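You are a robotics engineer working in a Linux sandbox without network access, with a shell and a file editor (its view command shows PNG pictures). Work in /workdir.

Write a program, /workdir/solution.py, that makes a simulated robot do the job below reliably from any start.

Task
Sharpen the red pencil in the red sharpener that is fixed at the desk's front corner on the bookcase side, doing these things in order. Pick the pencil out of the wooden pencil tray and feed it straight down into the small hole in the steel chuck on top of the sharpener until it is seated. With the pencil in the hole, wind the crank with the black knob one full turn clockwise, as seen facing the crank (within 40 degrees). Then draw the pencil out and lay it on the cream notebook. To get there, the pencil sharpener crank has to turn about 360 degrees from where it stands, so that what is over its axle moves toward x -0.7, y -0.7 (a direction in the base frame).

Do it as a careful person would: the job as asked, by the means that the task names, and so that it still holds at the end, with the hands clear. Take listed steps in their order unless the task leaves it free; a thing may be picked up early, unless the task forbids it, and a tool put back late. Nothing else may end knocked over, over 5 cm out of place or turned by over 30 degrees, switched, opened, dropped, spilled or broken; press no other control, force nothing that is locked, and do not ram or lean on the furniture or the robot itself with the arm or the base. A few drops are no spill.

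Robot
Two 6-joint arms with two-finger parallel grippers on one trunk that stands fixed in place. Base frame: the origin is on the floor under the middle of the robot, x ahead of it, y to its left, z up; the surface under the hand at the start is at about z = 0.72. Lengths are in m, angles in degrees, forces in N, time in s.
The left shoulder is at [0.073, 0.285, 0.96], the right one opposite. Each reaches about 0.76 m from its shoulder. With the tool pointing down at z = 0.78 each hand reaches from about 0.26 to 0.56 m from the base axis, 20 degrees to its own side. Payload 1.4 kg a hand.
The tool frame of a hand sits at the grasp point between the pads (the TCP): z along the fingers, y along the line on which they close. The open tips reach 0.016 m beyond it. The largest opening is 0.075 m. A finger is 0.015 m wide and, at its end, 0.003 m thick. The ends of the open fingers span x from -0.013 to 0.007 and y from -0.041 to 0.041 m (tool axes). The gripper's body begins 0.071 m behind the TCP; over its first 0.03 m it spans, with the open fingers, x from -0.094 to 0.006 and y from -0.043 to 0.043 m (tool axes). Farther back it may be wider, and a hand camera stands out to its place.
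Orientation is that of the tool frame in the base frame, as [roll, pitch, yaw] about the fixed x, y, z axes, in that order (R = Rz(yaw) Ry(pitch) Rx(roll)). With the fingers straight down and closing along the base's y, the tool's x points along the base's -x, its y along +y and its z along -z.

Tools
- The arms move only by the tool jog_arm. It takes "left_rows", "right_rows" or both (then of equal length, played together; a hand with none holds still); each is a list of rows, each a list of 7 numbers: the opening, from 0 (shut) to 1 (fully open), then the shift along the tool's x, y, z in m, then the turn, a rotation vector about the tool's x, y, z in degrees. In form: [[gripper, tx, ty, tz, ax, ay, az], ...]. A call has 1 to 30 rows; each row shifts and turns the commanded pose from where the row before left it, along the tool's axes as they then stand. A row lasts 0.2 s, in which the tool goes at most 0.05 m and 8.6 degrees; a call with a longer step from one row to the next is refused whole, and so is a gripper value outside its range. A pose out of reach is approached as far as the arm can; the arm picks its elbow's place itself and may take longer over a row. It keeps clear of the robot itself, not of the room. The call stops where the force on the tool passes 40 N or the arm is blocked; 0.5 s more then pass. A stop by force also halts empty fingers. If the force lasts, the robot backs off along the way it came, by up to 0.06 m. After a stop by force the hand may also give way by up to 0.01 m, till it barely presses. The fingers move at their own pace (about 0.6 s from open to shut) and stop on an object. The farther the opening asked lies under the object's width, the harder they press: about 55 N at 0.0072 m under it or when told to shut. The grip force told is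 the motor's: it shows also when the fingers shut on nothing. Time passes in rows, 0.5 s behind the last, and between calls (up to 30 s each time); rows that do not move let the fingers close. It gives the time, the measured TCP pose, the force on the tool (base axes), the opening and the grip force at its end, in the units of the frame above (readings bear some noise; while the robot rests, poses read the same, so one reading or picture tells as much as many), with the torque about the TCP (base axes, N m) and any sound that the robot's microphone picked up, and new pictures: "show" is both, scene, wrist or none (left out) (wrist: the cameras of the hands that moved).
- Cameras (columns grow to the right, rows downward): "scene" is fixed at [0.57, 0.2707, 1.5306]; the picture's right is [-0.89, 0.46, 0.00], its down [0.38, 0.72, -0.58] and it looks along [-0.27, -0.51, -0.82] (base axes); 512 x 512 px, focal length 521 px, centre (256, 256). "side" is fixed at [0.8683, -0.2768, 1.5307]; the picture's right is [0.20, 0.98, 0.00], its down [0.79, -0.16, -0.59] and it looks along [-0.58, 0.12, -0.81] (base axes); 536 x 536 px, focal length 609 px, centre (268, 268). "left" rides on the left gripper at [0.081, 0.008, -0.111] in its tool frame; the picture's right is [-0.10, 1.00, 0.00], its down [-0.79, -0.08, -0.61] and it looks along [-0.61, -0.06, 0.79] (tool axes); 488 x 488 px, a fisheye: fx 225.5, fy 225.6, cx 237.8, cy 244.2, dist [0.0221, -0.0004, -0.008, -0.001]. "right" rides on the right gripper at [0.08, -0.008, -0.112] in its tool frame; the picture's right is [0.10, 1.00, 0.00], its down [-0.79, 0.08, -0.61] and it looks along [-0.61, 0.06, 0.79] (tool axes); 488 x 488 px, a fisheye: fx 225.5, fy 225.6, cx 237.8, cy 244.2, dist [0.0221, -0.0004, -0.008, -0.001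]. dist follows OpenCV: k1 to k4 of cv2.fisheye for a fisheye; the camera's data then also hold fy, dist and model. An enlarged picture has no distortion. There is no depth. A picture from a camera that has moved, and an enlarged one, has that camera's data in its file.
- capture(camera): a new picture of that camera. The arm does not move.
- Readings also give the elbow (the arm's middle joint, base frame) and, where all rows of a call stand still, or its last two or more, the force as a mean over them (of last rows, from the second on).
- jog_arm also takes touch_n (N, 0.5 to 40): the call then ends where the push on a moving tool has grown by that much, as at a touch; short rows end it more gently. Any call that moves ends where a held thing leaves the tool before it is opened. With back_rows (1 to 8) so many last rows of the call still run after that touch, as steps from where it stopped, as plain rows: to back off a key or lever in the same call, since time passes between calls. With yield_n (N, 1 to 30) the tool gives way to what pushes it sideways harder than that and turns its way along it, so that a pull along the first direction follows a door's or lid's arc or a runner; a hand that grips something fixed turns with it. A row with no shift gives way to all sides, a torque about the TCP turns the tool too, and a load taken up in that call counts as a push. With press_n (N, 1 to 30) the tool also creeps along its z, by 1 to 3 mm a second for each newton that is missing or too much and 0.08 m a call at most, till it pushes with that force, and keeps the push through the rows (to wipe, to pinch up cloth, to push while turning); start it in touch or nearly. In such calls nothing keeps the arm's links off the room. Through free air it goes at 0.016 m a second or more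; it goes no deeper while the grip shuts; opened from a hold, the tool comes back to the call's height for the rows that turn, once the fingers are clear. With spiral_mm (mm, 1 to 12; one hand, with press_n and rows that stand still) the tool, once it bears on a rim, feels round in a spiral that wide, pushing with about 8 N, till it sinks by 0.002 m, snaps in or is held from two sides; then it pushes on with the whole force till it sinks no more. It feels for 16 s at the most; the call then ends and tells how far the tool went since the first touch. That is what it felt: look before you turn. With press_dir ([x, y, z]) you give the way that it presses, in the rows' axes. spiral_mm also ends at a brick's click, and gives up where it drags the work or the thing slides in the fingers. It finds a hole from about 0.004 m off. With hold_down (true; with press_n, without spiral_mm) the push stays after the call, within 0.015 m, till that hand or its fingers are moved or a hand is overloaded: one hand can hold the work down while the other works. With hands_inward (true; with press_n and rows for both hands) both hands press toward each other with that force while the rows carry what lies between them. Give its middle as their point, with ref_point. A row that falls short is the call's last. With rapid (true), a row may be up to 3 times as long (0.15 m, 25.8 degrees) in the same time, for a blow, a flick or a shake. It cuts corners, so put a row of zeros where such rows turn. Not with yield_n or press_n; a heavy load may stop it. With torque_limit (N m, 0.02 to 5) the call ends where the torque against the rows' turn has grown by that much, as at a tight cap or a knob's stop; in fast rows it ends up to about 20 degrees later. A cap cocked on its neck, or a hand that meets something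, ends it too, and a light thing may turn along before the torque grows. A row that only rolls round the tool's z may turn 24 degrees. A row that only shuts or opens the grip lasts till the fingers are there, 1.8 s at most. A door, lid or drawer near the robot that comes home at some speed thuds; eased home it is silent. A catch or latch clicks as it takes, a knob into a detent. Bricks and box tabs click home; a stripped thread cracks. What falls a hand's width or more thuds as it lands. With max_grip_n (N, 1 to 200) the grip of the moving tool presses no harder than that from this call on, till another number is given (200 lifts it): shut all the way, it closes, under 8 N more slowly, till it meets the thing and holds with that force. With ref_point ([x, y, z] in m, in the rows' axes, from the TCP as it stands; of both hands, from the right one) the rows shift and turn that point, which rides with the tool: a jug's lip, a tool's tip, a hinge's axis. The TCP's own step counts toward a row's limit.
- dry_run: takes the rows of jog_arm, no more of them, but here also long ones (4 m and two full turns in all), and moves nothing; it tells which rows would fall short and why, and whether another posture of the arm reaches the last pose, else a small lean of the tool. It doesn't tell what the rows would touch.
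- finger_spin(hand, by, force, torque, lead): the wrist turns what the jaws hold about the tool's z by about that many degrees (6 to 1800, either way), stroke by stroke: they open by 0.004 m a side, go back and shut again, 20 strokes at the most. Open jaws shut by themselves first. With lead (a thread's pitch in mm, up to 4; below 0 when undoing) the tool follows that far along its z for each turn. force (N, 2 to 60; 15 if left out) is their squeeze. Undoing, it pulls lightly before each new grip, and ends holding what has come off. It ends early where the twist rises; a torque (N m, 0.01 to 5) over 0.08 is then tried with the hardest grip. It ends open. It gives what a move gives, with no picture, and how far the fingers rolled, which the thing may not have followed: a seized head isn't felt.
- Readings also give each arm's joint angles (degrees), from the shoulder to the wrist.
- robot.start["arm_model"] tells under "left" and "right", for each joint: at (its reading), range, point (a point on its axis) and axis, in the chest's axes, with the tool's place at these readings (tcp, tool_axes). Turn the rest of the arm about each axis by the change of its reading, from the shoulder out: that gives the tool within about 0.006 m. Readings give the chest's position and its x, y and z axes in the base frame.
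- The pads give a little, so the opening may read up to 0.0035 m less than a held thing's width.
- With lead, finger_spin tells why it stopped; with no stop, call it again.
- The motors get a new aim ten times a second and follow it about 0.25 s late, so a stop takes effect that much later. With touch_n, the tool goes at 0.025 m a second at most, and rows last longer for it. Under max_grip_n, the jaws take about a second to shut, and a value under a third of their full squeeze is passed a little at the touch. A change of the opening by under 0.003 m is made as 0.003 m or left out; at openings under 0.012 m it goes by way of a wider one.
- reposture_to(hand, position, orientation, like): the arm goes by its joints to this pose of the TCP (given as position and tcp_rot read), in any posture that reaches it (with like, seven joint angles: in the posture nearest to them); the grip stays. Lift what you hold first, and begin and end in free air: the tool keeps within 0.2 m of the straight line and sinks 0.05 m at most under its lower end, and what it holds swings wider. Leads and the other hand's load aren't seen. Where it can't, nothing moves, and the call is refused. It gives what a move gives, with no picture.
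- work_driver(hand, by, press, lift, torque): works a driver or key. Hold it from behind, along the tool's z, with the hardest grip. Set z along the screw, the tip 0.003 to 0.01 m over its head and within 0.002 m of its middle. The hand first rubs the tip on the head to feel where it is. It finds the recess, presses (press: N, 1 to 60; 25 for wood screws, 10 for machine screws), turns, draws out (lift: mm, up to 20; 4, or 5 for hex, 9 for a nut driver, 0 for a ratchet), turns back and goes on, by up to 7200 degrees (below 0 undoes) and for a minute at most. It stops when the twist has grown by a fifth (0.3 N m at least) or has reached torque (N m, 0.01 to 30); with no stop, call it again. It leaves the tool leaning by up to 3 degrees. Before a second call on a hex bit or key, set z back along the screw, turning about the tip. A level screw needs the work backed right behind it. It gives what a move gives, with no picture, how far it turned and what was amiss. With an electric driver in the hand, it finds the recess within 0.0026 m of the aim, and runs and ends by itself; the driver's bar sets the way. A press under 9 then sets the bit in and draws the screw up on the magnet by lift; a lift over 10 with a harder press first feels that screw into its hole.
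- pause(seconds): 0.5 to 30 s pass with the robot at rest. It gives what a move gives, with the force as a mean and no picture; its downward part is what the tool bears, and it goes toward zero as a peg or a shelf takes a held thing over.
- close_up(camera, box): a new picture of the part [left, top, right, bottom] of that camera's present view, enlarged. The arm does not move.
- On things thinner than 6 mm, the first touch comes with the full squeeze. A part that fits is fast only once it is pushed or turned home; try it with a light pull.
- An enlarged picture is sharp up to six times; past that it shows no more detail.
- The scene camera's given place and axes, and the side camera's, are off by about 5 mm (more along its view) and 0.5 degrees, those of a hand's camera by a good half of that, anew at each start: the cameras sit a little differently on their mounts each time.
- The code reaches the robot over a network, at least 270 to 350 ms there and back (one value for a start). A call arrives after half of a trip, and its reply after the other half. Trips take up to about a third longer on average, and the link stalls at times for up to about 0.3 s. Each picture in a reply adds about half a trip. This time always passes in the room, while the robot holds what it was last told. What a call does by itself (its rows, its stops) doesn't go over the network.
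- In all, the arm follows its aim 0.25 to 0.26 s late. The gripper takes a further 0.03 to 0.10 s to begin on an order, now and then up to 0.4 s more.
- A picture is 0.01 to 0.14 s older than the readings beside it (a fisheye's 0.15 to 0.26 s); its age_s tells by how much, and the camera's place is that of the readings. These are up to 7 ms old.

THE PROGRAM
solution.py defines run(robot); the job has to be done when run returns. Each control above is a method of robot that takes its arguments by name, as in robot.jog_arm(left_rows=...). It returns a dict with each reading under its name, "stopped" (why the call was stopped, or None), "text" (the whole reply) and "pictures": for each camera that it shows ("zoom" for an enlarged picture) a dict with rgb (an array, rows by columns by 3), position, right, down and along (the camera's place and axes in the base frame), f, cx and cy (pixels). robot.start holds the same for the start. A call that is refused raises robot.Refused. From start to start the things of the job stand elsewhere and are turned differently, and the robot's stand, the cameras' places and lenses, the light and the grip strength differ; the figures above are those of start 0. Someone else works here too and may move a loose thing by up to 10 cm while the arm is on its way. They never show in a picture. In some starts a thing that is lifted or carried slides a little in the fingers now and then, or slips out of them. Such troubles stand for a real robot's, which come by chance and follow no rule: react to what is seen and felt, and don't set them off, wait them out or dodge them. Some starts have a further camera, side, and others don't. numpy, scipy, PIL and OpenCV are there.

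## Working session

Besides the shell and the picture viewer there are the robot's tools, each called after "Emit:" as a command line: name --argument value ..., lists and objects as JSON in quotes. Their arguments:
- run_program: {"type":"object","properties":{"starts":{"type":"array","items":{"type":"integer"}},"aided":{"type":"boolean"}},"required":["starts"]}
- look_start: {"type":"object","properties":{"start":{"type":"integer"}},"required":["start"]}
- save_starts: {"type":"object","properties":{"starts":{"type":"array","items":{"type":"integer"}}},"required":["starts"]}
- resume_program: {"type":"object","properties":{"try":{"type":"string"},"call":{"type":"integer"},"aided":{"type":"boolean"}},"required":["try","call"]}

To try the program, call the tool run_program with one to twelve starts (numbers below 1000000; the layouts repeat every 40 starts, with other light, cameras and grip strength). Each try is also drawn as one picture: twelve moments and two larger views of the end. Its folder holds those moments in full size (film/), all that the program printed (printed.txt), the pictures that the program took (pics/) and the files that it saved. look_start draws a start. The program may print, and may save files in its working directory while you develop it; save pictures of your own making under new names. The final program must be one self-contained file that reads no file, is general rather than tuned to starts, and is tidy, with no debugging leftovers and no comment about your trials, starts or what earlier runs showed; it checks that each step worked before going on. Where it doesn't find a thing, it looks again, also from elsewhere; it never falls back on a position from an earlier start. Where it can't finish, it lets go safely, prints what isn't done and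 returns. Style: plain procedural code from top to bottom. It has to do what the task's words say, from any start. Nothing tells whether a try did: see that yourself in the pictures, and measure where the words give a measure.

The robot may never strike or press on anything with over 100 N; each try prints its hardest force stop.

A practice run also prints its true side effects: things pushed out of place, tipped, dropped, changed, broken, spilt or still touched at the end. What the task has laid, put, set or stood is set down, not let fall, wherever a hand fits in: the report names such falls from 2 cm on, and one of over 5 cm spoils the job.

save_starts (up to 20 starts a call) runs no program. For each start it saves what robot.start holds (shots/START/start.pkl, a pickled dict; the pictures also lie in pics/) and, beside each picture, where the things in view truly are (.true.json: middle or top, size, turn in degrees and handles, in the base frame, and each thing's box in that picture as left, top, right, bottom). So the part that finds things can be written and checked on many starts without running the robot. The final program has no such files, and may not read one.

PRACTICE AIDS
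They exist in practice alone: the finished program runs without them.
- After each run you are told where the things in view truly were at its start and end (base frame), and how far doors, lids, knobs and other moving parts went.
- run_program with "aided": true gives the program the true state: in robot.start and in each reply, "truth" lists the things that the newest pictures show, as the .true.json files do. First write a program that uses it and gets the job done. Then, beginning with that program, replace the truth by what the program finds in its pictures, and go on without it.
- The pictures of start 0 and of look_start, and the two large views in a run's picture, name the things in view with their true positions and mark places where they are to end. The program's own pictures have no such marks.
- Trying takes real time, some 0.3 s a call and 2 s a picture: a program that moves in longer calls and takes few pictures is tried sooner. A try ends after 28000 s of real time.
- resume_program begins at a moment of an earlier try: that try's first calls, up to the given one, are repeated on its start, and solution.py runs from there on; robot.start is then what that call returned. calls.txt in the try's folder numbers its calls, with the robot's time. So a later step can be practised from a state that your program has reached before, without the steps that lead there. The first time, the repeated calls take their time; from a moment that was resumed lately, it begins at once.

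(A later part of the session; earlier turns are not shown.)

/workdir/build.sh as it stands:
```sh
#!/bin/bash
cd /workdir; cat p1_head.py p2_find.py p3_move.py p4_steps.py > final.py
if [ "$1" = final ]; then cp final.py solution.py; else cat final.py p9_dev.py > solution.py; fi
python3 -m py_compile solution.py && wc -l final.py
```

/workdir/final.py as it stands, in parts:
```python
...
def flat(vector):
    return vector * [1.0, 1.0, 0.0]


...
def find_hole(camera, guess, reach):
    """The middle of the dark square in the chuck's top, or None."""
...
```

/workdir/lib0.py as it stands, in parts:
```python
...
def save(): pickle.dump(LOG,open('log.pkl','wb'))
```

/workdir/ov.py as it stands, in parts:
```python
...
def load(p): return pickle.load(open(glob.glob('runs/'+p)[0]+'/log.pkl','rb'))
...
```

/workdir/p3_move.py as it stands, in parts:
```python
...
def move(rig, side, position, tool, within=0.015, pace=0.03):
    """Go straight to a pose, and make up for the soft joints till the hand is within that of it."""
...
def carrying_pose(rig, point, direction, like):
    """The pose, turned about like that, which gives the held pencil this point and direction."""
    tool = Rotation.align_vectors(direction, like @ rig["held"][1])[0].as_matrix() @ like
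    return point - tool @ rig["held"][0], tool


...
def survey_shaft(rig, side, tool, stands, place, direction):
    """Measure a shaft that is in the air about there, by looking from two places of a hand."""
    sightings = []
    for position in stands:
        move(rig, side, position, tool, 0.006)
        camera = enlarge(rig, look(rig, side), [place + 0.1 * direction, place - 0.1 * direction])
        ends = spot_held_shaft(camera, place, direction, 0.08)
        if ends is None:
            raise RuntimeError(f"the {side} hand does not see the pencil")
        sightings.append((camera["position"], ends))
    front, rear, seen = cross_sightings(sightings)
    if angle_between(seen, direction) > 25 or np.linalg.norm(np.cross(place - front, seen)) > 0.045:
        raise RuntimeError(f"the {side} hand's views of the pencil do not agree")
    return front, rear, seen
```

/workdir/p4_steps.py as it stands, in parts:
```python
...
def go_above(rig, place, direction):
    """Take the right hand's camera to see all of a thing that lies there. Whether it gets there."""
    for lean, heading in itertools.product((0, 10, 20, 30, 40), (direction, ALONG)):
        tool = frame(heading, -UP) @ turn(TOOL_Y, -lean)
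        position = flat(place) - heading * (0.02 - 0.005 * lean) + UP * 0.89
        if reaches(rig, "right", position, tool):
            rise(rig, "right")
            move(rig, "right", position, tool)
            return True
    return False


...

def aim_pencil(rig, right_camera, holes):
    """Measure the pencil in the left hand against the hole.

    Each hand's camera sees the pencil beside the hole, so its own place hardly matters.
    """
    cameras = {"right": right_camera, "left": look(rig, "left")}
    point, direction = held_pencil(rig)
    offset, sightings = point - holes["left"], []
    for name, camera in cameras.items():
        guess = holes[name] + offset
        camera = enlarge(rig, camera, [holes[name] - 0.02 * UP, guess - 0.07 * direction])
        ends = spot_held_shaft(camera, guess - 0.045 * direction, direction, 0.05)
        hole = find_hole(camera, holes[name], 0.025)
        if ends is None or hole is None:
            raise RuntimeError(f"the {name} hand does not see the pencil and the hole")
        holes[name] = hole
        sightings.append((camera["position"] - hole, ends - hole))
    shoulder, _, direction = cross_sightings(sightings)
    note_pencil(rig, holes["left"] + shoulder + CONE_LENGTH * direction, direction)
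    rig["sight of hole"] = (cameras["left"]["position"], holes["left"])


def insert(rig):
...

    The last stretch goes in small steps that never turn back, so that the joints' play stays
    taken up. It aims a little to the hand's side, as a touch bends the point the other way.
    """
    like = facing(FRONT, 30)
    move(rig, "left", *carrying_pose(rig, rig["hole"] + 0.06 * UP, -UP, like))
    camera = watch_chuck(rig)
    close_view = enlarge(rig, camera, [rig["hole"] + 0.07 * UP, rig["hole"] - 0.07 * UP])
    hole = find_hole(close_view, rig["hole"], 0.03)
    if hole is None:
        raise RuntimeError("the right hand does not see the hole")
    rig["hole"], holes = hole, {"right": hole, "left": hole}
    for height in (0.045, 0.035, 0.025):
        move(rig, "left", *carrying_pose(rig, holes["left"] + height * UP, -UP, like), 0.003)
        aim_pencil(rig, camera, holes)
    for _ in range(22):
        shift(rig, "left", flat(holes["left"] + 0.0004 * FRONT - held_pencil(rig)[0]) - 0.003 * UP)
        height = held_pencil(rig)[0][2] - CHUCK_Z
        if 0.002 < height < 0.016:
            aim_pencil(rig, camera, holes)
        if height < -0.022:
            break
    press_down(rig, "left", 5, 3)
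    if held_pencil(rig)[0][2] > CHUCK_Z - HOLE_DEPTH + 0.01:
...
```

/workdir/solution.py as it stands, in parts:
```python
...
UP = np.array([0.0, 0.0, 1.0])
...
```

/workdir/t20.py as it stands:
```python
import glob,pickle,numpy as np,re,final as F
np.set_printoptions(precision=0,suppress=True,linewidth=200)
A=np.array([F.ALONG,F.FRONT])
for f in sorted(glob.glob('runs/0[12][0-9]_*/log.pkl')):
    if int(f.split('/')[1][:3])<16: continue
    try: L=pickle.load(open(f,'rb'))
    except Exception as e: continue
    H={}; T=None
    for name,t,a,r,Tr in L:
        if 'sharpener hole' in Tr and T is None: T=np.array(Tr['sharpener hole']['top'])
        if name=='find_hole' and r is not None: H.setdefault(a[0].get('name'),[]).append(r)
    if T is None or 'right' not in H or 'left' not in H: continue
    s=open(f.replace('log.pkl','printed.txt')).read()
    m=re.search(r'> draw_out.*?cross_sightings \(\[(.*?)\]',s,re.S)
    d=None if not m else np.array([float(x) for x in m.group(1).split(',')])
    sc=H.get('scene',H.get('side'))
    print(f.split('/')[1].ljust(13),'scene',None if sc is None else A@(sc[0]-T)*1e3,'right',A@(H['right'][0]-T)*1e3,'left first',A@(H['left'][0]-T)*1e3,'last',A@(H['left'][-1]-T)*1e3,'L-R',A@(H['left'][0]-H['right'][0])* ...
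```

```bash
cd /workdir && grep -n "insert\|aim_pencil\|miss(\|press left\|Trouble" runs/029_start33/printed.txt | sed -e 's/ q \[.*miss/ miss/' | cut -c1-230 | head -90; python3 - <<'E'
from PIL import Image
n=['086_zoom','089_left','090_zoom','091_zoom']
W=400
im=Image.new('RGB',(4*W,W))
for i,k in enumerate(n):
    im.paste(Image.open(f'runs/028_start32/pics/{k}.png').convert('RGB').resize((W,W)),(i%4*W,i//4*W))
im.save('v/a.png')
E
```

```text
71:  54.9  > insert
85:  66.3    aim_pencil None held ([0.555,0.0015,0.8718] [-0.004,-0.0234,-0.9997]) in tool ([0.1141,-0.0016,0.0672] [0.8536,-0.0123,0.5207]) | centre=[0.552, 0.012, 0.952] yaw=22.0 tilt=0 foot_top_z=[0.873, 1.03]
86:  69.8    move left [0.557,-0.0116,1.0094] err [-0.5 -0.2 -2.2] 0.5deg n 2 F [-1.3, 0.9, -1.4] w 0.0054 miss(A,F,U) [ 0.5  1.4 32.8]
95:  69.8    aim_pencil None held ([0.5544,-0.0087,0.8753] [-0.0066,0.0078,-0.9999]) in tool ([0.1141,-0.0011,0.0663] [0.8555,-0.0127,0.5176]) | centre=[0.551, -0.001, 0.955] yaw=23.0 tilt=2 foot_top_z=[0.877, 1.034]
96:  73.2    move left [0.5568,-0.0114,0.9989] err [-0.8 -0.2 -2.6] 0.6deg n 2 F [0.6, 0.5, 1.1] w 0.0054 miss(A,F,U) [ 0.9  1.5 22.4]
105:  73.2    aim_pencil None held ([0.5547,-0.0099,0.8642] [-0.0098,0.0074,-0.9999]) in tool ([0.1137,-0.0013,0.0673] [0.8584,-0.0141,0.5128]) | centre=[0.551, -0.001, 0.944] yaw=23.0 tilt=1 foot_top_z=[0.866, 1.023]
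106:  75.6    move left [0.5576,-0.0118,0.9933] err [0.  0.2 3.4] 0.4deg n 1 F [-0.7, 1.3, 0.8] w 0.0054 miss(A,F,U) [-0.4 -0.4 22.6]
107:  76.6    move left [0.5567,-0.0113,0.9937] err [-0.2  0.3 -1.7] 0.2deg n 1 F [0.5, -0.6, 3.0] w 0.0054 miss(A,F,U) [ 0.1  1.3 17.9]
108:  77.6    move left [0.5571,-0.0116,0.989] err [-0.  -0.4  3.2] 0.3deg n 1 F [-0.6, 0.7, 2.1] w 0.0054 miss(A,F,U) [ 0.2 -0.6 18.1]
109:  78.6    move left [0.5566,-0.0112,0.9892] err [0.6 0.1 0.1] 0.1deg n 1 F [2.2, -1.2, 2.7] w 0.0054 miss(A,F,U) [-0.5  0.  15.2]
118:  78.6    aim_pencil None held ([0.556,-0.0095,0.8576] [-0.0038,0.0055,-1.]) in tool ([0.1137,-0.0016,0.0665] [0.8587,-0.0127,0.5123]) | centre=[0.551, -0.002, 0.937] yaw=23.0 tilt=1 foot_top_z=[0.859, 1.016]
119:  81.0    move left [0.5575,-0.0104,0.9863] err [-0.5 -0.9  0. ] 0.1deg n 1 F [-0.4, -0.7, 2.0] w 0.0054 miss(A,F,U) [ 0.9  0.1 12.6]
128:  81.0    aim_pencil None held ([0.5566,-0.0102,0.8546] [-0.0054,0.0017,-1.]) in tool ([0.1132,-0.0015,0.0674] [0.8574,-0.0177,0.5144]) | centre=[0.551, -0.002, 0.934] yaw=24.0 tilt=1 foot_top_z=[0.856, 1.013]
129:  83.4    move left [0.5572,-0.0103,0.9833] err [ 0.2  0.4 -1.1] 0.2deg n 1 F [-0.1, 0.2, 1.4] w 0.0054 miss(A,F,U) [-0.2  0.8  8.5]
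138:  83.4    aim_pencil None held ([0.5564,-0.009,0.8504] [-0.0072,-0.0004,-1.]) in tool ([0.1133,-0.0019,0.0674] [0.8565,-0.0188,0.5159]) | centre=[0.551, -0.002, 0.93] yaw=24.0 tilt=1 foot_top_z=[0.852, 1.009]
139:  85.8    move left [0.5584,-0.0091,0.9792] err [-0.2 -0.9 -0.4] 0.1deg n 1 F [1.1, -0.5, 1.2] w 0.0054 miss(A,F,U) [0.9 0.1 5. ]
148:  85.8    aim_pencil None held ([0.5573,-0.0095,0.847] [-0.0114,0.0019,-0.9999]) in tool ([0.113,-0.0019,0.0679] [0.8583,-0.019,0.5129]) | centre=[0.551, -0.002, 0.927] yaw=24.0 tilt=1 foot_top_z=[0.848, 1.005]
149:  88.3    move left [0.5586,-0.0091,0.9758] err [-0.4 -0.   0.8] 0.1deg n 1 F [0.3, -1.1, 2.5] w 0.0054 miss(A,F,U) [0.3 0.5 2.8]
158:  88.3    aim_pencil None held ([0.5572,-0.009,0.8448] [-0.0111,-0.0001,-0.9999]) in tool ([0.1129,-0.0022,0.0679] [0.8579,-0.0194,0.5134]) | centre=[0.551, -0.001, 0.925] yaw=24.0 tilt=1 foot_top_z=[0.846, 1.003]
159:  90.7    move left [0.5586,-0.0084,0.9736] err [-0.6 -0.6  0.6] 0.1deg n 1 F [1.0, -0.1, 1.7] w 0.0054 miss(A,F,U) [0.8 0.4 0.4]
160:  91.7    move left [0.5586,-0.0084,0.9712] err [-0.3  0.6 -1. ] 0.1deg n 1 F [-0.9, 0.8, 1.9] w 0.0054 miss(A,F,U) [-0.   1.  -3.6]
161:  92.7    move left [0.5587,-0.0083,0.9672] err [ 0.2  0.1 -0.7] 0.1deg n 1 F [0.9, -0.5, 2.4] w 0.0054 miss(A,F,U) [-0.1  0.6 -7.3]
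162:  93.7    move left [0.559,-0.0083,0.9635] err [ 0.2 -0.5  0.7] 0.1deg n 1 F [1.0, -0.2, 1.9] w 0.0054 miss(A,F,U) [ 0.  -0.3 -9.6]
163:  94.6    move left [0.5587,-0.0083,0.9612] err [-0.  -0.1 -0.4] 0.1deg n 1 F [0.2, 0.0, 1.4] w 0.0054 miss(A,F,U) [  0.1   0.5 -13. ]
164:  95.6    move left [0.5589,-0.0084,0.9578] err [0.4 0.2 1.3] 0.2deg n 1 F [-0.1, 0.0, 3.0] w 0.0054 miss(A,F,U) [ -0.5  -0.2 -14.7]
165:  96.6    move left [0.5586,-0.0081,0.9561] err [ 1.1 -0.6  3. ] 0.4deg n 1 F [0.7, -1.7, 4.0] w 0.0054 miss(A,F,U) [ -0.6  -1.7 -14.7]
166:  97.6    move left [0.5577,-0.0076,0.9561] err [ 1.5 -0.6  3.1] 0.5deg n 1 F [3.0, -1.9, 4.6] w 0.0054 miss(A,F,U) [ -0.8  -2.2 -14.6]
167:  98.6    move left [0.5568,-0.0069,0.9562] err [ 1.6 -0.7  3.1] 0.6deg n 1 F [3.3, -2.6, 5.7] w 0.0054 miss(A,F,U) [ -0.8  -2.6 -14.5]
168:  99.6    move left [0.5557,-0.0061,0.9563] err [ 1.6 -1.   3. ] 0.7deg n 1 F [3.1, -2.5, 4.3] w 0.0054 miss(A,F,U) [ -0.8  -3.  -14.4]
169: 100.6    move left [0.5543,-0.0053,0.9563] err [ 1.6 -1.6  2.9] 0.6deg n 1 F [2.2, -0.9, 6.1] w 0.0054 miss(A,F,U) [ -0.4  -3.3 -14.5]
170: 101.6    move left [0.553,-0.0046,0.9562] err [ 1.6 -1.3  3.1] 0.8deg n 1 F [4.6, -2.5, 5.5] w 0.0054 miss(A,F,U) [ -0.7  -3.5 -14.3]
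171: 102.6    move left [0.5514,-0.0036,0.9563] err [ 2.  -1.4  3. ] 0.6deg n 1 F [3.1, -2.2, 5.1] w 0.0054 miss(A,F,U) [ -0.8  -3.4 -14.2]
172: 103.6    move left [0.5501,-0.0029,0.9563] err [ 2.2 -1.3  2.9] 0.8deg n 1 F [3.5, -3.4, 5.0] w 0.0054 miss(A,F,U) [ -1.   -3.9 -14.1]
173: 107.4    press left (5 3) {} tcp [0.5513,-0.0036,0.9584] tip [0.5602,-0.012,0.947] F [1.0, -0.7, 7.3] held ([0.5617,-0.011,0.8272] [0.0753,-0.0568,-0.9955]) | centre=[0.549, 0.002, 0.907] yaw=25.0 tilt=5 foot_top_z=[0.829, 0.
174:Trouble with feeding the pencil into the sharpener: the pencil does not seat.
176: 111.6    move left [0.5513,-0.0036,1.0284] err [ 0.3  2.  -1.3] 0.3deg n 2 F [-3.6, 0.2, -3.5] w 0.0049 miss(A,F,U) [-2.9 -2.5 53.9]
177: 111.6  > insert
178: 113.7    move left [0.5542,0.0025,1.0338] err [-0.8  1.4 -4.7] 1.1deg n 2 F [-9.8, 4.9, -3.0] w 0.0049 miss(A,F,U) [-5.6 14.2 55.3]
179: 114.6    move right [0.5065,-0.0808,0.993] err [1.2 1.8 5.4] 0.8deg n 1 F [-4.9, -1.5, 0.2] w 0.0745 miss(A,F,U) [-5.6 14.8 55. ]
182: 117.5    move left [0.5548,0.001,1.0188] err [ 1.1  1.7 -1.4] 0.1deg n 2 F [4.4, -2.5, 3.4] w 0.0049 miss(A,F,U) [-7.2  9.2 43.6]
191: 117.5    aim_pencil None held ([0.5653,-0.0036,0.8857] [0.0886,-0.0538,-0.9946]) in tool ([0.1074,-0.0004,0.077] [0.8028,0.0047,0.5963]) | centre=[0.553, 0.007, 0.965] yaw=40.0 tilt=6 foot_top_z=[0.887, 1.044]
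192: 121.0    move left [0.5584,-0.0082,1.0091] err [-0.3 -0.8  0.8] 0.3deg n 2 F [-5.8, 3.7, -2.3] w 0.0048 miss(A,F,U) [ 0.7 -0.5 35.8]
201: 121.0    aim_pencil None held ([0.557,-0.0081,0.8792] [0.0009,0.0028,-1.]) in tool ([0.1058,0.0001,0.0767] [0.8041,0.0052,0.5944]) | centre=[0.553, 0.0, 0.959] yaw=41.0 tilt=0 foot_top_z=[0.881, 1.038]
202: 123.5    move left [0.5563,-0.0094,0.9977] err [ 0.4 -0.1 -2.9] 0.6deg n 1 F [9.2, -3.5, 1.8] w 0.0048 miss(A,F,U) [ 0.8  0.7 22.1]
211: 123.5    aim_pencil None held ([0.5531,-0.0089,0.8619] [-0.0193,-0.0026,-0.9998]) in tool ([0.1076,-0.0002,0.0781] [0.8029,-0.001,0.596]) | centre=[0.551, 0.0, 0.942] yaw=42.0 tilt=1 foot_top_z=[0.864, 1.021]
212: 125.9    move left [0.5586,-0.0098,0.9918] err [-2.1  0.3  1.7] 0.1deg n 1 F [-0.6, 1.3, 0.6] w 0.0048 miss(A,F,U) [ 1.3  2.4 18.6]
213: 126.9    move left [0.5588,-0.01,0.9905] err [-0.9 -0.4  2.1] 0.3deg n 1 F [-3.3, 1.6, 0.4] w 0.0048 miss(A,F,U) [ 0.8  0.  17.7]
214: 127.8    move left [0.5582,-0.0096,0.9896] err [ 1.3 -1.5  4.3] 0.5deg n 1 F [1.4, -0.3, 2.5] w 0.0048 miss(A,F,U) [-0.2 -2.7 19. ]
215: 128.8    move left [0.5572,-0.009,0.9909] err [ 0.4 -0.1 -6.4] 0.7deg n 1 F [2.2, -0.5, 1.8] w 0.0048 miss(A,F,U) [0.2 1.6 9.6]
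224: 128.8    aim_pencil None held ([0.5556,-0.0091,0.8534] [-0.0134,-0.0055,-0.9999]) in tool ([0.1055,0.0004,0.0779] [0.8012,-0.,0.5984]) | centre=[0.551, 0.0, 0.934] yaw=43.0 tilt=1 foot_top_z=[0.855, 1.012]
225: 131.3    move left [0.5583,-0.0084,0.9815] err [ 0.1 -0.7  2.2] 0.2deg n 1 F [2.2, -0.1, 1.7] w 0.0048 miss(A,F,U) [ 0.3 -0.6 10.6]
234: 131.3    aim_pencil None held ([0.5566,-0.0097,0.8525] [-0.0104,-0.0057,-0.9999]) in tool ([0.1055,-0.,0.078] [0.8021,0.0013,0.5971]) | centre=[0.552, -0.001, 0.933] yaw=43.0 tilt=1 foot_top_z=[0.854, 1.012]
235: 133.7    move left [0.5581,-0.0082,0.9807] err [-0.3 -0.4 -0.7] 0.1deg n 1 F [3.0, -1.2, 1.4] w 0.0048 miss(A,F,U) [0.5 0.5 6.8]
244: 133.7    aim_pencil None held ([0.5567,-0.0096,0.8485] [-0.0106,-0.0032,-0.9999]) in tool ([0.1052,0.0002,0.079] [0.8025,0.0028,0.5966]) | centre=[0.552, 0.0, 0.929] yaw=43.0 tilt=1 foot_top_z=[0.85, 1.008]
245: 136.1    move left [0.5581,-0.008,0.977] err [-0.6 -0.2 -1.2] 0.1deg n 1 F [1.5, -1.2, 1.8] w 0.0048 miss(A,F,U) [0.7 0.9 2.3]
254: 136.1    aim_pencil None held ([0.5553,-0.0089,0.8444] [-0.0121,-0.0099,-0.9999]) in tool ([0.1051,-0.0002,0.0788] [0.7965,-0.0012,0.6047]) | centre=[0.551, 0.0, 0.925] yaw=44.0 tilt=1 foot_top_z=[0.846, 1.003]
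255: 138.5    move left [0.5584,-0.0076,0.9728] err [-0.1  0.2  1.7] 0.3deg n 1 F [1.8, -0.6, 1.2] w 0.0048 miss(A,F,U) [-0.2  0.2  1.1]
256: 139.5    move left [0.558,-0.0074,0.9715] err [-0.1  0.3 -0.5] 0.1deg n 1 F [1.2, -1.1, 1.1] w 0.0048 miss(A,F,U) [-0.1  0.9 -2.4]
257: 140.4    move left [0.5582,-0.0076,0.968] err [0.3 0.1 2.1] 0.2deg n 1 F [-4.7, 2.0, 0.8] w 0.0046 miss(A,F,U) [-0.4 -0.2 -3.3]
258: 141.4    move left [0.5577,-0.0074,0.9671] err [ 1.3 -1.   1.9] 0.3deg n 1 F [-0.9, -0.3, 1.8] w 0.0046 miss(A,F,U) [-0.3 -1.9 -4.4]
259: 142.4    move left [0.5572,-0.007,0.966] err [-0.4  0.5 -5.1] 0.5deg n 1 F [2.2, -0.8, 2.0] w 0.0046 miss(A,F,U) [  0.2   2.1 -12.5]
260: 143.4    move left [0.5582,-0.0076,0.9579] err [-0.4  0.5  3. ] 0.3deg n 1 F [1.0, -0.3, 1.4] w 0.0046 miss(A,F,U) [ -0.2   0.3 -12.5]
261: 144.4    move left [0.5576,-0.0072,0.9579] err [ 0.2 -0.1  1.7] 0.1deg n 1 F [1.7, -1.5, 4.0] w 0.0046 miss(A,F,U) [ -0.1  -0.  -13.8]
262: 145.4    move left [0.5574,-0.0071,0.9566] err [-0.3  0.1 -1. ] 0.1deg n 1 F [1.0, 0.2, 1.1] w 0.0046 miss(A,F,U) [  0.2   0.9 -17.8]
263: 146.4    move left [0.5576,-0.0072,0.9526] err [-0.2  0.   1.6] 0.1deg n 1 F [0.8, -0.5, 2.1] w 0.0046 miss(A,F,U) [  0.1   0.3 -19.2]
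264: 147.4    move left [0.5574,-0.0071,0.9512] err [ 0.1 -0.8 -0.2] 0.1deg n 1 F [-1.9, 0.2, 1.8] w 0.0046 miss(A,F,U) [  0.5  -0.5 -22.4]
265: 151.2    press left (5 3) {} tcp [0.5608,-0.0101,0.9306] tip [0.5679,-0.0174,0.9173] F [0.8, -1.3, 4.8] held ([0.5628,-0.0138,0.7993] [0.0193,-0.0323,-0.9993]) | centre=[0.553, -0.002, 0.881] yaw=45.0 tilt=2 foot_top_z=[0.802
```

View /workdir/v/a.png

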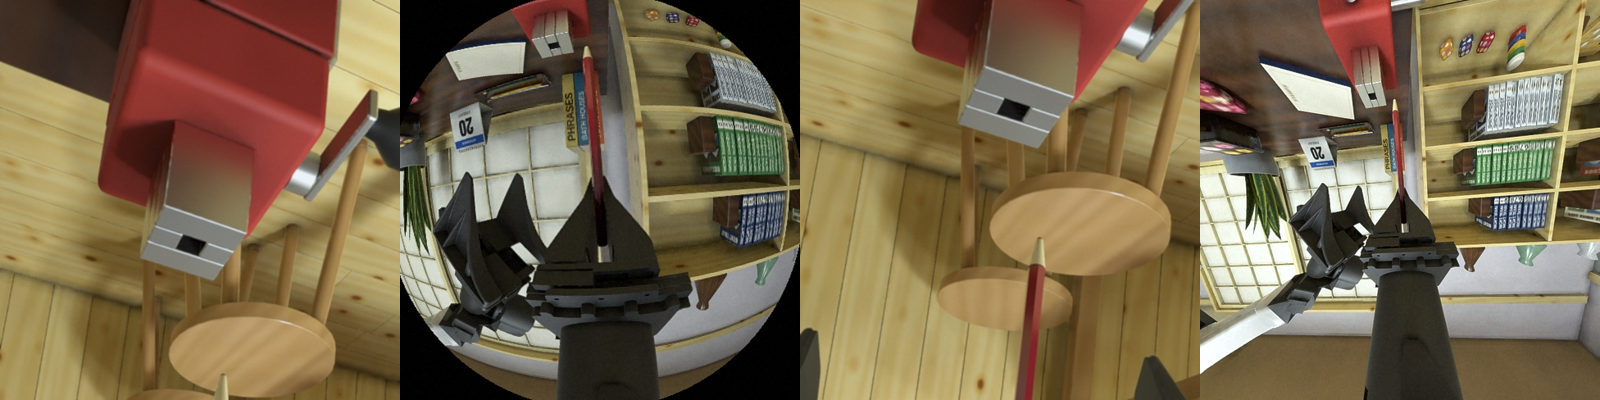

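```bash
cd /workdir && python3 t20.py > /tmp/t20.txt; python3 - <<'E'
import re,numpy as np
np.set_printoptions(precision=1,suppress=True)
R={}
for l in open('/tmp/t20.txt'):
    v=[np.array([float(x) for x in m.split()]) for m in re.findall(r'\[(.*?)\]',l)]
    if len(v)>=7: R[l.split()[0].split('_')[1]]=v
S,Rt,L,D=(np.array([v[i] for v in R.values()]) for i in (0,1,2,5))
print(len(S))
for n,g in (('right',Rt),('scene',S),('mean',(S+Rt)/2)):
    for m,x in (('left',L),('draw',D)):
        d=x-g; print(n,m,'mean',d.mean(0),'sd',d.std(0),'min',d.min(0),'max',d.max(0))
E
```

```text
34
right left mean [ 6.4 -8.6] sd [9.5 8.5] min [ -9. -34.] max [39.  4.]
right draw mean [ 5.4 -2.1] sd [14.5  1.9] min [-29.  -6.] max [35.  2.]
scene left mean [-0.8 -5.2] sd [ 8.6 12.2] min [-14. -31.] max [18. 16.]
scene draw mean [-1.7  1.3] sd [ 9.8 10. ] min [-30. -19.] max [14. 23.]
mean left mean [ 2.8 -6.9] sd [7.4 9.4] min [ -6. -32.] max [28.5  7. ]
mean draw mean [ 1.8 -0.4] sd [11.2  5.5] min [-26. -10.] max [24.5 11.5]
```

```bash
cd /workdir && cat > t21.py <<'E'
import glob,pickle,numpy as np,final as F
rng=np.random.default_rng(0)
n=bad=0
for f in sorted(glob.glob('runs/02[2-9]_*/log.pkl')):
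    L=pickle.load(open(f,'rb'))
    hs=[(a,r) for name,t,a,r,T in L if name=='find_hole' and r is not None]
    first=[i for i,(a,r) in enumerate(hs) if a[0].get('name')=='left'][:1]
    for i in first:
        for a,r in hs[i-1:i+1]:
            for k in range(2):
                g=a[1] if k==0 else r+F.flat(rng.uniform(-.045,.045,3))
                h=F.find_hole(a[0],g,0.045); n+=1
                if h is None or np.linalg.norm(h-r)>0.002: bad+=1; print(f,a[0]['name'],k,None if h is None else (h-r).round(4))
print(n,bad)
E
time python3 t21.py
```

```text
152 0
real	0m3.469s
user	0m3.681s
sys	0m0.574s
```

```bash
cd /workdir && python3 - <<'E'
def sub(f,a,b):
    s=open(f).read(); assert s.count(a)==1,(f,a); open(f,'w').write(s.replace(a,b))
sub('p4_steps.py','''            move(rig, "right", position, tool)
            return True
''','''            move(rig, "right", position, tool, within=0.04)
            return True
''')
sub('p4_steps.py','def aim_pencil(rig, right_camera, holes):','def aim_pencil(rig, right_camera, holes, reach=0.025):')
sub('p4_steps.py','hole = find_hole(camera, holes[name], 0.025)','hole = find_hole(camera, holes[name], reach)')
sub('p4_steps.py','hole = find_hole(close_view, rig["hole"], 0.03)','hole = find_hole(close_view, rig["hole"], 0.04)')
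sub('p4_steps.py','''    for height in (0.045, 0.035, 0.025):
        move(rig, "left", *carrying_pose(rig, holes["left"] + height * UP, -UP, like), 0.003)
        aim_pencil(rig, camera, holes)
''','''    for height, reach in ((0.045, 0.045), (0.035, 0.025), (0.025, 0.025)):
        move(rig, "left", *carrying_pose(rig, holes["left"] + height * UP, -UP, like), 0.003)
        aim_pencil(rig, camera, holes, reach)
''')
sub('p3_move.py','np.linalg.norm(np.cross(place - front, seen)) > 0.045','np.linalg.norm(np.cross(place - front, seen)) > 0.055')
E
./build.sh final; diff old/final_028.py solution.py; cp solution.py old/final_030.py
```

```text
1039 final.py
564c564
<     if angle_between(seen, direction) > 25 or np.linalg.norm(np.cross(place - front, seen)) > 0.045:
---
>     if angle_between(seen, direction) > 25 or np.linalg.norm(np.cross(place - front, seen)) > 0.055:
578c578
<             move(rig, "right", position, tool)
---
>             move(rig, "right", position, tool, within=0.04)
760c760
< def aim_pencil(rig, right_camera, holes):
---
> def aim_pencil(rig, right_camera, holes, reach=0.025):
772c772
<         hole = find_hole(camera, holes[name], 0.025)
---
>         hole = find_hole(camera, holes[name], reach)
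792c792
<     hole = find_hole(close_view, rig["hole"], 0.03)
---
>     hole = find_hole(close_view, rig["hole"], 0.04)
796c796
<     for height in (0.045, 0.035, 0.025):
---
>     for height, reach in ((0.045, 0.045), (0.035, 0.025), (0.025, 0.025)):
798c798
<         aim_pencil(rig, camera, holes)
---
>         aim_pencil(rig, camera, holes, reach)
818c818
<     return ends is not None and -0.035 < ends[1][2] - (CHUCK_Z - HOLE_DEPTH + PENCIL_LENGTH) < 0.015
---
>     return ends is not None and abs(ends[1][2] - (CHUCK_Z - HOLE_DEPTH + PENCIL_LENGTH)) < 0.03
```

Emit:
run_program --starts '[72,80,84,94,96,98]' --aided false

```text
start 72: the program ran to its end; ended at 263 s after 221 calls; force stops 0; side effects: none; picture: runs/030_start72/film.png
truly, at the start (base frame, m): pencil middle [0.533, -0.308, 0.728], turned -135.0 degrees; sharpener hole top [0.481, 0.0, 0.802], turned -135.0 degrees; pencil sharpener crank middle [0.414, 0.031, 0.786], turned to 0.0 degrees (shut 0.0, open 360.0); stamp book middle [0.445, -0.198, 0.726], turned 110.0 degrees; music box lid middle [0.192, -0.504, 0.796], turned to -0.0 degrees (shut 0.0, open 100.0); music box middle [0.194, -0.506, 0.755], turned -135.0 degrees; music box crank middle [0.13, -0.463, 0.758], turned to 0.1 degrees (shut 0.0, open 360.0); alarm clock hour button middle [0.084, -0.587, 0.782], slid to -0.0 (shut 0.0, open 0.002); alarm clock minute button middle [0.056, -0.605, 0.782], slid to -0.0 (shut 0.0, open 0.002); snake plant middle [0.184, -0.721, 0.97], turned 45.0 degrees; coin purse middle [0.237, -0.336, 0.733]; desk calendar middle [0.447, -0.493, 0.785], turned -135.0 degrees; alarm switch middle [0.022, -0.627, 0.787], slid to 0.0 (shut 0.0, open 0.016); shavings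 drawer middle [0.469, 0.012, 0.74], slid to 0.0 (shut 0.0, open 0.051); alarm clock middle [0.046, -0.612, 0.75], turned -147.0 degrees; receipt drawer middle [0.09, -0.531, 0.626], slid to 0.0 (shut 0.0, open 0.296)
truly, at the end (base frame, m): pencil middle [0.446, -0.206, 0.736], turned -133.0 degrees; sharpener hole top [0.481, 0.0, 0.802], turned -135.0 degrees; pencil sharpener crank middle [0.414, 0.031, 0.788], turned to 355.1 degrees (shut 0.0, open 360.0); stamp book middle [0.444, -0.197, 0.726], turned 111.0 degrees; pencil middle [0.52, -0.294, 0.728], turned -135.0 degrees; pencil tray middle [0.534, -0.309, 0.726], turned 45.0 degrees; pencil middle [0.548, -0.322, 0.728], turned -135.0 degrees; guide book middle [0.689, -0.251, 0.815], turned -135.0 degrees; shavings drawer middle [0.469, 0.012, 0.74], slid to 0.0 (shut 0.0, open 0.051); guide book middle [0.711, -0.23, 0.815], turned -135.0 degrees; letter drawer middle [0.401, -0.218, 0.624], slid to 0.0 (shut 0.0, open 0.296); guide book middle [0.732, -0.209, 0.815], turned -135.0 degrees; coin purse middle [0.237, -0.336, 0.733]; desk calendar middle [0.447, -0.493, 0.785], turned -135.0 degrees; music box lid middle [0.192, -0.504, 0.796], turned to -0.0 degrees (shut 0.0, open 100.0); music box middle [0.194, -0.506, 0.755], turned -135.0 degrees
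truly, parts that move: pencil sharpener crank turns from 0 (shut) to 360 (open) degrees: 0 at the start, 0 to 356.2 on the way, 355.1 at the end; music box lid turns from 0 (shut) to 100 (open) degrees: -0 at the start, -0 to -0 on the way, -0 at the end; music box crank turns from 0 (shut) to 360 (open) degrees: 0.1 at the start, 0.1 to 0.1 on the way, 0.1 at the end; alarm clock hour button slides from 0 (shut) to 2 (open) mm: -0 at the start, -0 to -0 on the way, -0 at the end; alarm clock minute button slides from 0 (shut) to 2 (open) mm: -0 at the start, -0 to -0 on the way, -0 at the end; alarm switch slides from 0 (shut) to 16 (open) mm: 0 at the start, 0 to 0 on the way, 0 at the end; shavings drawer slides from 0 (shut) to 51 (open) mm: 0 at the start, 0 to 0 on the way, 0 at the end; receipt drawer slides from 0 (shut) to 296 (open) mm: 0 at the start, 0 to 0 on the way, 0 at the end
Done: the pencil is sharpened and lies on the notebook.

start 80: the program ran to its end; ended at 255 s after 218 calls; force stops 0; side effects: none; picture: runs/030_start80/film.png
truly, at the start (base frame, m): pencil middle [0.56, -0.388, 0.728], turned -135.0 degrees; sharpener hole top [0.516, -0.035, 0.802], turned -135.0 degrees; pencil sharpener crank middle [0.449, -0.004, 0.786], turned to 0.0 degrees (shut 0.0, open 360.0); stamp book middle [0.452, -0.241, 0.726], turned 78.0 degrees; music box lid middle [0.228, -0.539, 0.796], turned to -0.0 degrees (shut 0.0, open 100.0); music box crank middle [0.166, -0.498, 0.758], turned to 0.1 degrees (shut 0.0, open 360.0); alarm clock hour button middle [0.119, -0.623, 0.782], slid to -0.0 (shut 0.0, open 0.002); music box middle [0.23, -0.541, 0.755], turned -135.0 degrees; alarm clock minute button middle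 [0.091, -0.64, 0.782], slid to -0.0 (shut 0.0, open 0.002); alarm switch middle [0.058, -0.662, 0.787], slid to 0.0 (shut 0.0, open 0.016); alarm clock middle [0.081, -0.647, 0.75], turned -147.0 degrees; snake plant middle [0.219, -0.757, 0.97], turned 45.0 degrees; coin purse middle [0.272, -0.371, 0.733]; shavings drawer middle [0.504, -0.024, 0.74], slid to 0.0 (shut 0.0, open 0.051); desk calendar middle [0.474, -0.573, 0.785], turned -135.0 degrees; receipt drawer middle [0.125, -0.567, 0.626], slid to 0.0 (shut 0.0, open 0.296)
truly, at the end (base frame, m): pencil middle [0.449, -0.248, 0.736], turned -161.0 degrees; sharpener hole top [0.516, -0.035, 0.802], turned -135.0 degrees; pencil sharpener crank middle [0.449, -0.004, 0.786], turned to 360.6 degrees (shut 0.0, open 360.0); stamp book middle [0.451, -0.239, 0.726], turned 78.0 degrees; pencil middle [0.546, -0.374, 0.728], turned -135.0 degrees; pencil tray middle [0.559, -0.389, 0.726], turned 45.0 degrees; shavings drawer middle [0.504, -0.024, 0.74], slid to 0.0 (shut 0.0, open 0.051); pencil middle [0.574, -0.402, 0.728], turned -135.0 degrees; guide book middle [0.725, -0.287, 0.815], turned -135.0 degrees; letter drawer middle [0.437, -0.253, 0.624], slid to 0.0 (shut 0.0, open 0.296); guide book middle [0.746, -0.265, 0.815], turned -135.0 degrees; coin purse middle [0.272, -0.371, 0.733]; guide book middle [0.767, -0.244, 0.815], turned -135.0 degrees; desk calendar middle [0.474, -0.573, 0.785], turned -135.0 degrees; music box lid middle [0.228, -0.539, 0.796], turned to -0.0 degrees (shut 0.0, open 100.0); music box middle [0.23, -0.541, 0.755], turned -135.0 degrees
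truly, parts that move: pencil sharpener crank turns from 0 (shut) to 360 (open) degrees: 0 at the start, 0 to 360.6 on the way, 360.6 at the end; music box lid turns from 0 (shut) to 100 (open) degrees: -0 at the start, -0 to -0 on the way, -0 at the end; music box crank turns from 0 (shut) to 360 (open) degrees: 0.1 at the start, 0.1 to 0.1 on the way, 0.1 at the end; alarm clock hour button slides from 0 (shut) to 2 (open) mm: -0 at the start, -0 to -0 on the way, -0 at the end; alarm clock minute button slides from 0 (shut) to 2 (open) mm: -0 at the start, -0 to -0 on the way, -0 at the end; alarm switch slides from 0 (shut) to 16 (open) mm: 0 at the start, 0 to 0 on the way, 0 at the end; shavings drawer slides from 0 (shut) to 51 (open) mm: 0 at the start, 0 to 0 on the way, 0 at the end; receipt drawer slides from 0 (shut) to 296 (open) mm: 0 at the start, 0 to 0 on the way, 0 at the end
Done: the pencil is sharpened and lies on the notebook.

start 84: the program ran to its end; ended at 276 s after 225 calls; force stops 0; side effects: none; picture: runs/030_start84/film.png
truly, at the start (base frame, m): pencil middle [0.579, -0.262, 0.728], turned -135.0 degrees; sharpener hole top [0.516, 0.035, 0.802], turned -135.0 degrees; pencil sharpener crank middle [0.449, 0.067, 0.786], turned to 0.0 degrees (shut 0.0, open 360.0); stamp book middle [0.417, -0.198, 0.726], turned 53.0 degrees; coin purse middle [0.272, -0.301, 0.733]; music box lid middle [0.228, -0.468, 0.796], turned to -0.0 degrees (shut 0.0, open 100.0); music box crank middle [0.166, -0.427, 0.758], turned to 0.1 degrees (shut 0.0, open 360.0); shavings drawer middle [0.504, 0.047, 0.74], slid to 0.0 (shut 0.0, open 0.051); desk calendar middle [0.493, -0.447, 0.785], turned -135.0 degrees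; music box middle [0.23, -0.47, 0.755], turned -135.0 degrees; pencil middle [0.565, -0.248, 0.728], turned -135.0 degrees; pencil tray middle [0.578, -0.263, 0.726], turned 45.0 degrees; pencil middle [0.594, -0.276, 0.728], turned -135.0 degrees; letter drawer middle [0.437, -0.182, 0.624], slid to 0.0 (shut 0.0, open 0.296); alarm clock hour button middle [0.119, -0.552, 0.782], slid to -0.0 (shut 0.0, open 0.002); guide book middle [0.725, -0.216, 0.815], turned -135.0 degrees
truly, at the end (base frame, m): pencil middle [0.415, -0.2, 0.736], turned 175.0 degrees; sharpener hole top [0.516, 0.035, 0.802], turned -135.0 degrees; pencil sharpener crank middle [0.449, 0.067, 0.784], turned to 363.9 degrees (shut 0.0, open 360.0); stamp book middle [0.417, -0.198, 0.726], turned 53.0 degrees; pencil middle [0.566, -0.248, 0.728], turned -135.0 degrees; pencil tray middle [0.583, -0.265, 0.726], turned 47.0 degrees; pencil middle [0.598, -0.277, 0.728], turned -133.0 degrees; coin purse middle [0.272, -0.301, 0.733]; letter drawer middle [0.437, -0.182, 0.624], slid to 0.0 (shut 0.0, open 0.296); shavings drawer middle [0.504, 0.047, 0.74], slid to 0.0 (shut 0.0, open 0.051); desk calendar middle [0.493, -0.447, 0.785], turned -135.0 degrees; guide book middle [0.725, -0.216, 0.815], turned -135.0 degrees; guide book middle [0.746, -0.195, 0.815], turned -135.0 degrees; guide book middle [0.767, -0.173, 0.815], turned -135.0 degrees; music box lid middle [0.228, -0.468, 0.796], turned to -0.0 degrees (shut 0.0, open 100.0); music box middle [0.23, -0.47, 0.755], turned -135.0 degrees
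truly, parts that move: pencil sharpener crank turns from 0 (shut) to 360 (open) degrees: 0 at the start, 0 to 363.9 on the way, 363.9 at the end; music box lid turns from 0 (shut) to 100 (open) degrees: -0 at the start, -0 to -0 on the way, -0 at the end; music box crank turns from 0 (shut) to 360 (open) degrees: 0.1 at the start, 0.1 to 0.1 on the way, 0.1 at the end; shavings drawer slides from 0 (shut) to 51 (open) mm: 0 at the start, 0 to 0 on the way, 0 at the end; letter drawer slides from 0 (shut) to 296 (open) mm: 0 at the start, 0 to 0 on the way, 0 at the end; alarm clock hour button slides from 0 (shut) to 2 (open) mm: -0 at the start, -0 to -0 on the way, -0 at the end
Done: the pencil is sharpened and lies on the notebook.

start 94: the program ran to its end; ended at 266 s after 217 calls; force stops 0; side effects: none; picture: runs/030_start94/film.png
truly, at the start (base frame, m): pencil middle [0.599, -0.314, 0.728], turned -135.0 degrees; sharpener hole top [0.552, 0.0, 0.802], turned -135.0 degrees; pencil sharpener crank middle [0.484, 0.031, 0.786], turned to 0.0 degrees (shut 0.0, open 360.0); stamp book middle [0.499, -0.2, 0.726], turned -5.0 degrees; coin purse middle [0.308, -0.336, 0.733]; music box lid middle [0.263, -0.504, 0.796], turned to -0.0 degrees (shut 0.0, open 100.0); music box crank middle [0.201, -0.463, 0.758], turned to 0.1 degrees (shut 0.0, open 360.0); music box middle [0.265, -0.506, 0.755], turned -135.0 degrees; shavings drawer middle [0.54, 0.012, 0.74], slid to 0.0 (shut 0.0, open 0.051); desk calendar middle [0.513, -0.499, 0.785], turned -135.0 degrees; pencil middle [0.584, -0.3, 0.728], turned -135.0 degrees; pencil tray middle [0.597, -0.315, 0.726], turned 45.0 degrees; letter drawer middle [0.472, -0.218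, 0.624], slid to 0.0 (shut 0.0, open 0.296); alarm clock hour button middle [0.154, -0.587, 0.782], slid to -0.0 (shut 0.0, open 0.002); pencil middle [0.613, -0.328, 0.728], turned -135.0 degrees; alarm clock minute button middle [0.127, -0.605, 0.782], slid to -0.0 (shut 0.0, open 0.002)
truly, at the end (base frame, m): pencil middle [0.503, -0.203, 0.736], turned -60.0 degrees; sharpener hole top [0.552, 0.0, 0.802], turned -135.0 degrees; pencil sharpener crank middle [0.484, 0.032, 0.783], turned to 366.3 degrees (shut 0.0, open 360.0); stamp book middle [0.498, -0.2, 0.726], turned -5.0 degrees; pencil middle [0.585, -0.3, 0.728], turned -135.0 degrees; pencil tray middle [0.598, -0.315, 0.726], turned 45.0 degrees; pencil middle [0.613, -0.328, 0.728], turned -135.0 degrees; coin purse middle [0.308, -0.336, 0.733]; letter drawer middle [0.472, -0.218, 0.624], slid to 0.0 (shut 0.0, open 0.296); shavings drawer middle [0.54, 0.012, 0.74], slid to 0.0 (shut 0.0, open 0.051); guide book middle [0.76, -0.251, 0.815], turned -135.0 degrees; desk calendar middle [0.513, -0.499, 0.785], turned -135.0 degrees; guide book middle [0.781, -0.23, 0.815], turned -135.0 degrees; guide book middle [0.803, -0.209, 0.815], turned -135.0 degrees; music box lid middle [0.263, -0.504, 0.796], turned to -0.0 degrees (shut 0.0, open 100.0); music box middle [0.265, -0.506, 0.755], turned -135.0 degrees
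truly, parts that move: pencil sharpener crank turns from 0 (shut) to 360 (open) degrees: 0 at the start, 0 to 366.3 on the way, 366.3 at the end; music box lid turns from 0 (shut) to 100 (open) degrees: -0 at the start, -0 to -0 on the way, -0 at the end; music box crank turns from 0 (shut) to 360 (open) degrees: 0.1 at the start, 0.1 to 0.1 on the way, 0.1 at the end; shavings drawer slides from 0 (shut) to 51 (open) mm: 0 at the start, 0 to 0 on the way, 0 at the end; letter drawer slides from 0 (shut) to 296 (open) mm: 0 at the start, 0 to 0 on the way, 0 at the end; alarm clock hour button slides from 0 (shut) to 2 (open) mm: -0 at the start, -0 to -0 on the way, -0 at the end; alarm clock minute button slides from 0 (shut) to 2 (open) mm: -0 at the start, -0 to -0 on the way, -0 at the end
Done: the pencil is sharpened and lies on the notebook.

start 96: the program ran to its end; ended at 259 s after 220 calls; force stops 0; side effects: none; picture: runs/030_start96/film.png
truly, at the start (base frame, m): pencil middle [0.566, -0.346, 0.728], turned -135.0 degrees; sharpener hole top [0.516, -0.035, 0.802], turned -135.0 degrees; pencil sharpener crank middle [0.449, -0.004, 0.786], turned to 0.0 degrees (shut 0.0, open 360.0); stamp book middle [0.48, -0.255, 0.726], turned 128.0 degrees; coin purse middle [0.272, -0.371, 0.733]; music box lid middle [0.228, -0.539, 0.796], turned to -0.0 degrees (shut 0.0, open 100.0); pencil middle [0.552, -0.332, 0.728], turned -135.0 degrees; shavings drawer middle [0.504, -0.024, 0.74], slid to 0.0 (shut 0.0, open 0.051); music box crank middle [0.166, -0.498, 0.758], turned to 0.1 degrees (shut 0.0, open 360.0); desk calendar middle [0.48, -0.531, 0.785], turned -135.0 degrees; pencil tray middle [0.565, -0.347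, 0.726], turned 45.0 degrees; music box middle [0.23, -0.541, 0.755], turned -135.0 degrees; pencil middle [0.58, -0.36, 0.728], turned -135.0 degrees; letter drawer middle [0.437, -0.253, 0.624], slid to 0.0 (shut 0.0, open 0.296); guide book middle [0.725, -0.287, 0.815], turned -135.0 degrees
truly, at the end (base frame, m): pencil middle [0.484, -0.259, 0.736], turned -114.0 degrees; sharpener hole top [0.516, -0.035, 0.802], turned -135.0 degrees; pencil sharpener crank middle [0.449, -0.004, 0.784], turned to 365.6 degrees (shut 0.0, open 360.0); stamp book middle [0.479, -0.255, 0.726], turned 128.0 degrees; pencil middle [0.552, -0.332, 0.728], turned -135.0 degrees; pencil tray middle [0.565, -0.347, 0.726], turned 45.0 degrees; pencil middle [0.58, -0.36, 0.728], turned -135.0 degrees; guide book middle [0.725, -0.287, 0.815], turned -135.0 degrees; guide book middle [0.746, -0.265, 0.815], turned -135.0 degrees; shavings drawer middle [0.504, -0.024, 0.74], slid to 0.0 (shut 0.0, open 0.051); letter drawer middle [0.437, -0.253, 0.624], slid to 0.0 (shut 0.0, open 0.296); guide book middle [0.767, -0.244, 0.815], turned -135.0 degrees; coin purse middle [0.272, -0.371, 0.733]; desk calendar middle [0.48, -0.531, 0.785], turned -135.0 degrees; music box lid middle [0.228, -0.539, 0.796], turned to -0.0 degrees (shut 0.0, open 100.0); music box middle [0.23, -0.541, 0.755], turned -135.0 degrees
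truly, parts that move: pencil sharpener crank turns from 0 (shut) to 360 (open) degrees: 0 at the start, 0 to 365.6 on the way, 365.6 at the end; music box lid turns from 0 (shut) to 100 (open) degrees: -0 at the start, -0 to -0 on the way, -0 at the end; shavings drawer slides from 0 (shut) to 51 (open) mm: 0 at the start, 0 to 0 on the way, 0 at the end; music box crank turns from 0 (shut) to 360 (open) degrees: 0.1 at the start, 0.1 to 0.1 on the way, 0.1 at the end; letter drawer slides from 0 (shut) to 296 (open) mm: 0 at the start, 0 to 0 on the way, 0 at the end
Done: the pencil is sharpened and lies on the notebook.

start 98: the program ran to its end; ended at 278 s after 219 calls; force stops 0; side effects: none; picture: runs/030_start98/film.png
truly, at the start (base frame, m): pencil middle [0.536, -0.294, 0.728], turned -135.0 degrees; sharpener hole top [0.516, 0.035, 0.802], turned -135.0 degrees; pencil sharpener crank middle [0.449, 0.067, 0.786], turned to 0.0 degrees (shut 0.0, open 360.0); stamp book middle [0.461, -0.16, 0.726], turned 139.0 degrees; coin purse middle [0.272, -0.301, 0.733]; music box lid middle [0.228, -0.468, 0.796], turned to -0.0 degrees (shut 0.0, open 100.0); music box crank middle [0.166, -0.427, 0.758], turned to 0.1 degrees (shut 0.0, open 360.0); pencil middle [0.522, -0.28, 0.728], turned -135.0 degrees; shavings drawer middle [0.504, 0.047, 0.74], slid to 0.0 (shut 0.0, open 0.051); desk calendar middle [0.45, -0.479, 0.785], turned -135.0 degrees; pencil tray middle [0.535, -0.295, 0.726], turned 45.0 degrees; music box middle [0.23, -0.47, 0.755], turned -135.0 degrees; pencil middle [0.55, -0.308, 0.728], turned -135.0 degrees; letter drawer middle [0.437, -0.182, 0.624], slid to 0.0 (shut 0.0, open 0.296);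 alarm clock hour button middle [0.119, -0.552, 0.782], slid to -0.0 (shut 0.0, open 0.002); guide book middle [0.725, -0.216, 0.815], turned -135.0 degrees
truly, at the end (base frame, m): pencil middle [0.466, -0.167, 0.736], turned -97.0 degrees; sharpener hole top [0.516, 0.035, 0.802], turned -135.0 degrees; pencil sharpener crank middle [0.449, 0.067, 0.783], turned to 367.7 degrees (shut 0.0, open 360.0); stamp book middle [0.461, -0.16, 0.726], turned 139.0 degrees; pencil middle [0.522, -0.28, 0.728], turned -135.0 degrees; pencil tray middle [0.535, -0.295, 0.726], turned 45.0 degrees; pencil middle [0.551, -0.308, 0.728], turned -135.0 degrees; shavings drawer middle [0.504, 0.047, 0.74], slid to 0.0 (shut 0.0, open 0.051); guide book middle [0.725, -0.216, 0.815], turned -135.0 degrees; letter drawer middle [0.437, -0.182, 0.624], slid to 0.0 (shut 0.0, open 0.296); guide book middle [0.746, -0.195, 0.815], turned -135.0 degrees; guide book middle [0.767, -0.173, 0.815], turned -135.0 degrees; coin purse middle [0.272, -0.301, 0.733]; desk calendar middle [0.45, -0.479, 0.785], turned -135.0 degrees; music box lid middle [0.228, -0.468, 0.796], turned to -0.0 degrees (shut 0.0, open 100.0); music box middle [0.23, -0.47, 0.755], turned -135.0 degrees
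truly, parts that move: pencil sharpener crank turns from 0 (shut) to 360 (open) degrees: 0 at the start, 0 to 367.7 on the way, 367.7 at the end; music box lid turns from 0 (shut) to 100 (open) degrees: -0 at the start, -0 to -0 on the way, -0 at the end; music box crank turns from 0 (shut) to 360 (open) degrees: 0.1 at the start, 0.1 to 0.1 on the way, 0.1 at the end; shavings drawer slides from 0 (shut) to 51 (open) mm: 0 at the start, 0 to 0 on the way, 0 at the end; letter drawer slides from 0 (shut) to 296 (open) mm: 0 at the start, 0 to 0 on the way, 0 at the end; alarm clock hour button slides from 0 (shut) to 2 (open) mm: -0 at the start, -0 to -0 on the way, -0 at the end
Done: the pencil is sharpened and lies on the notebook.
```

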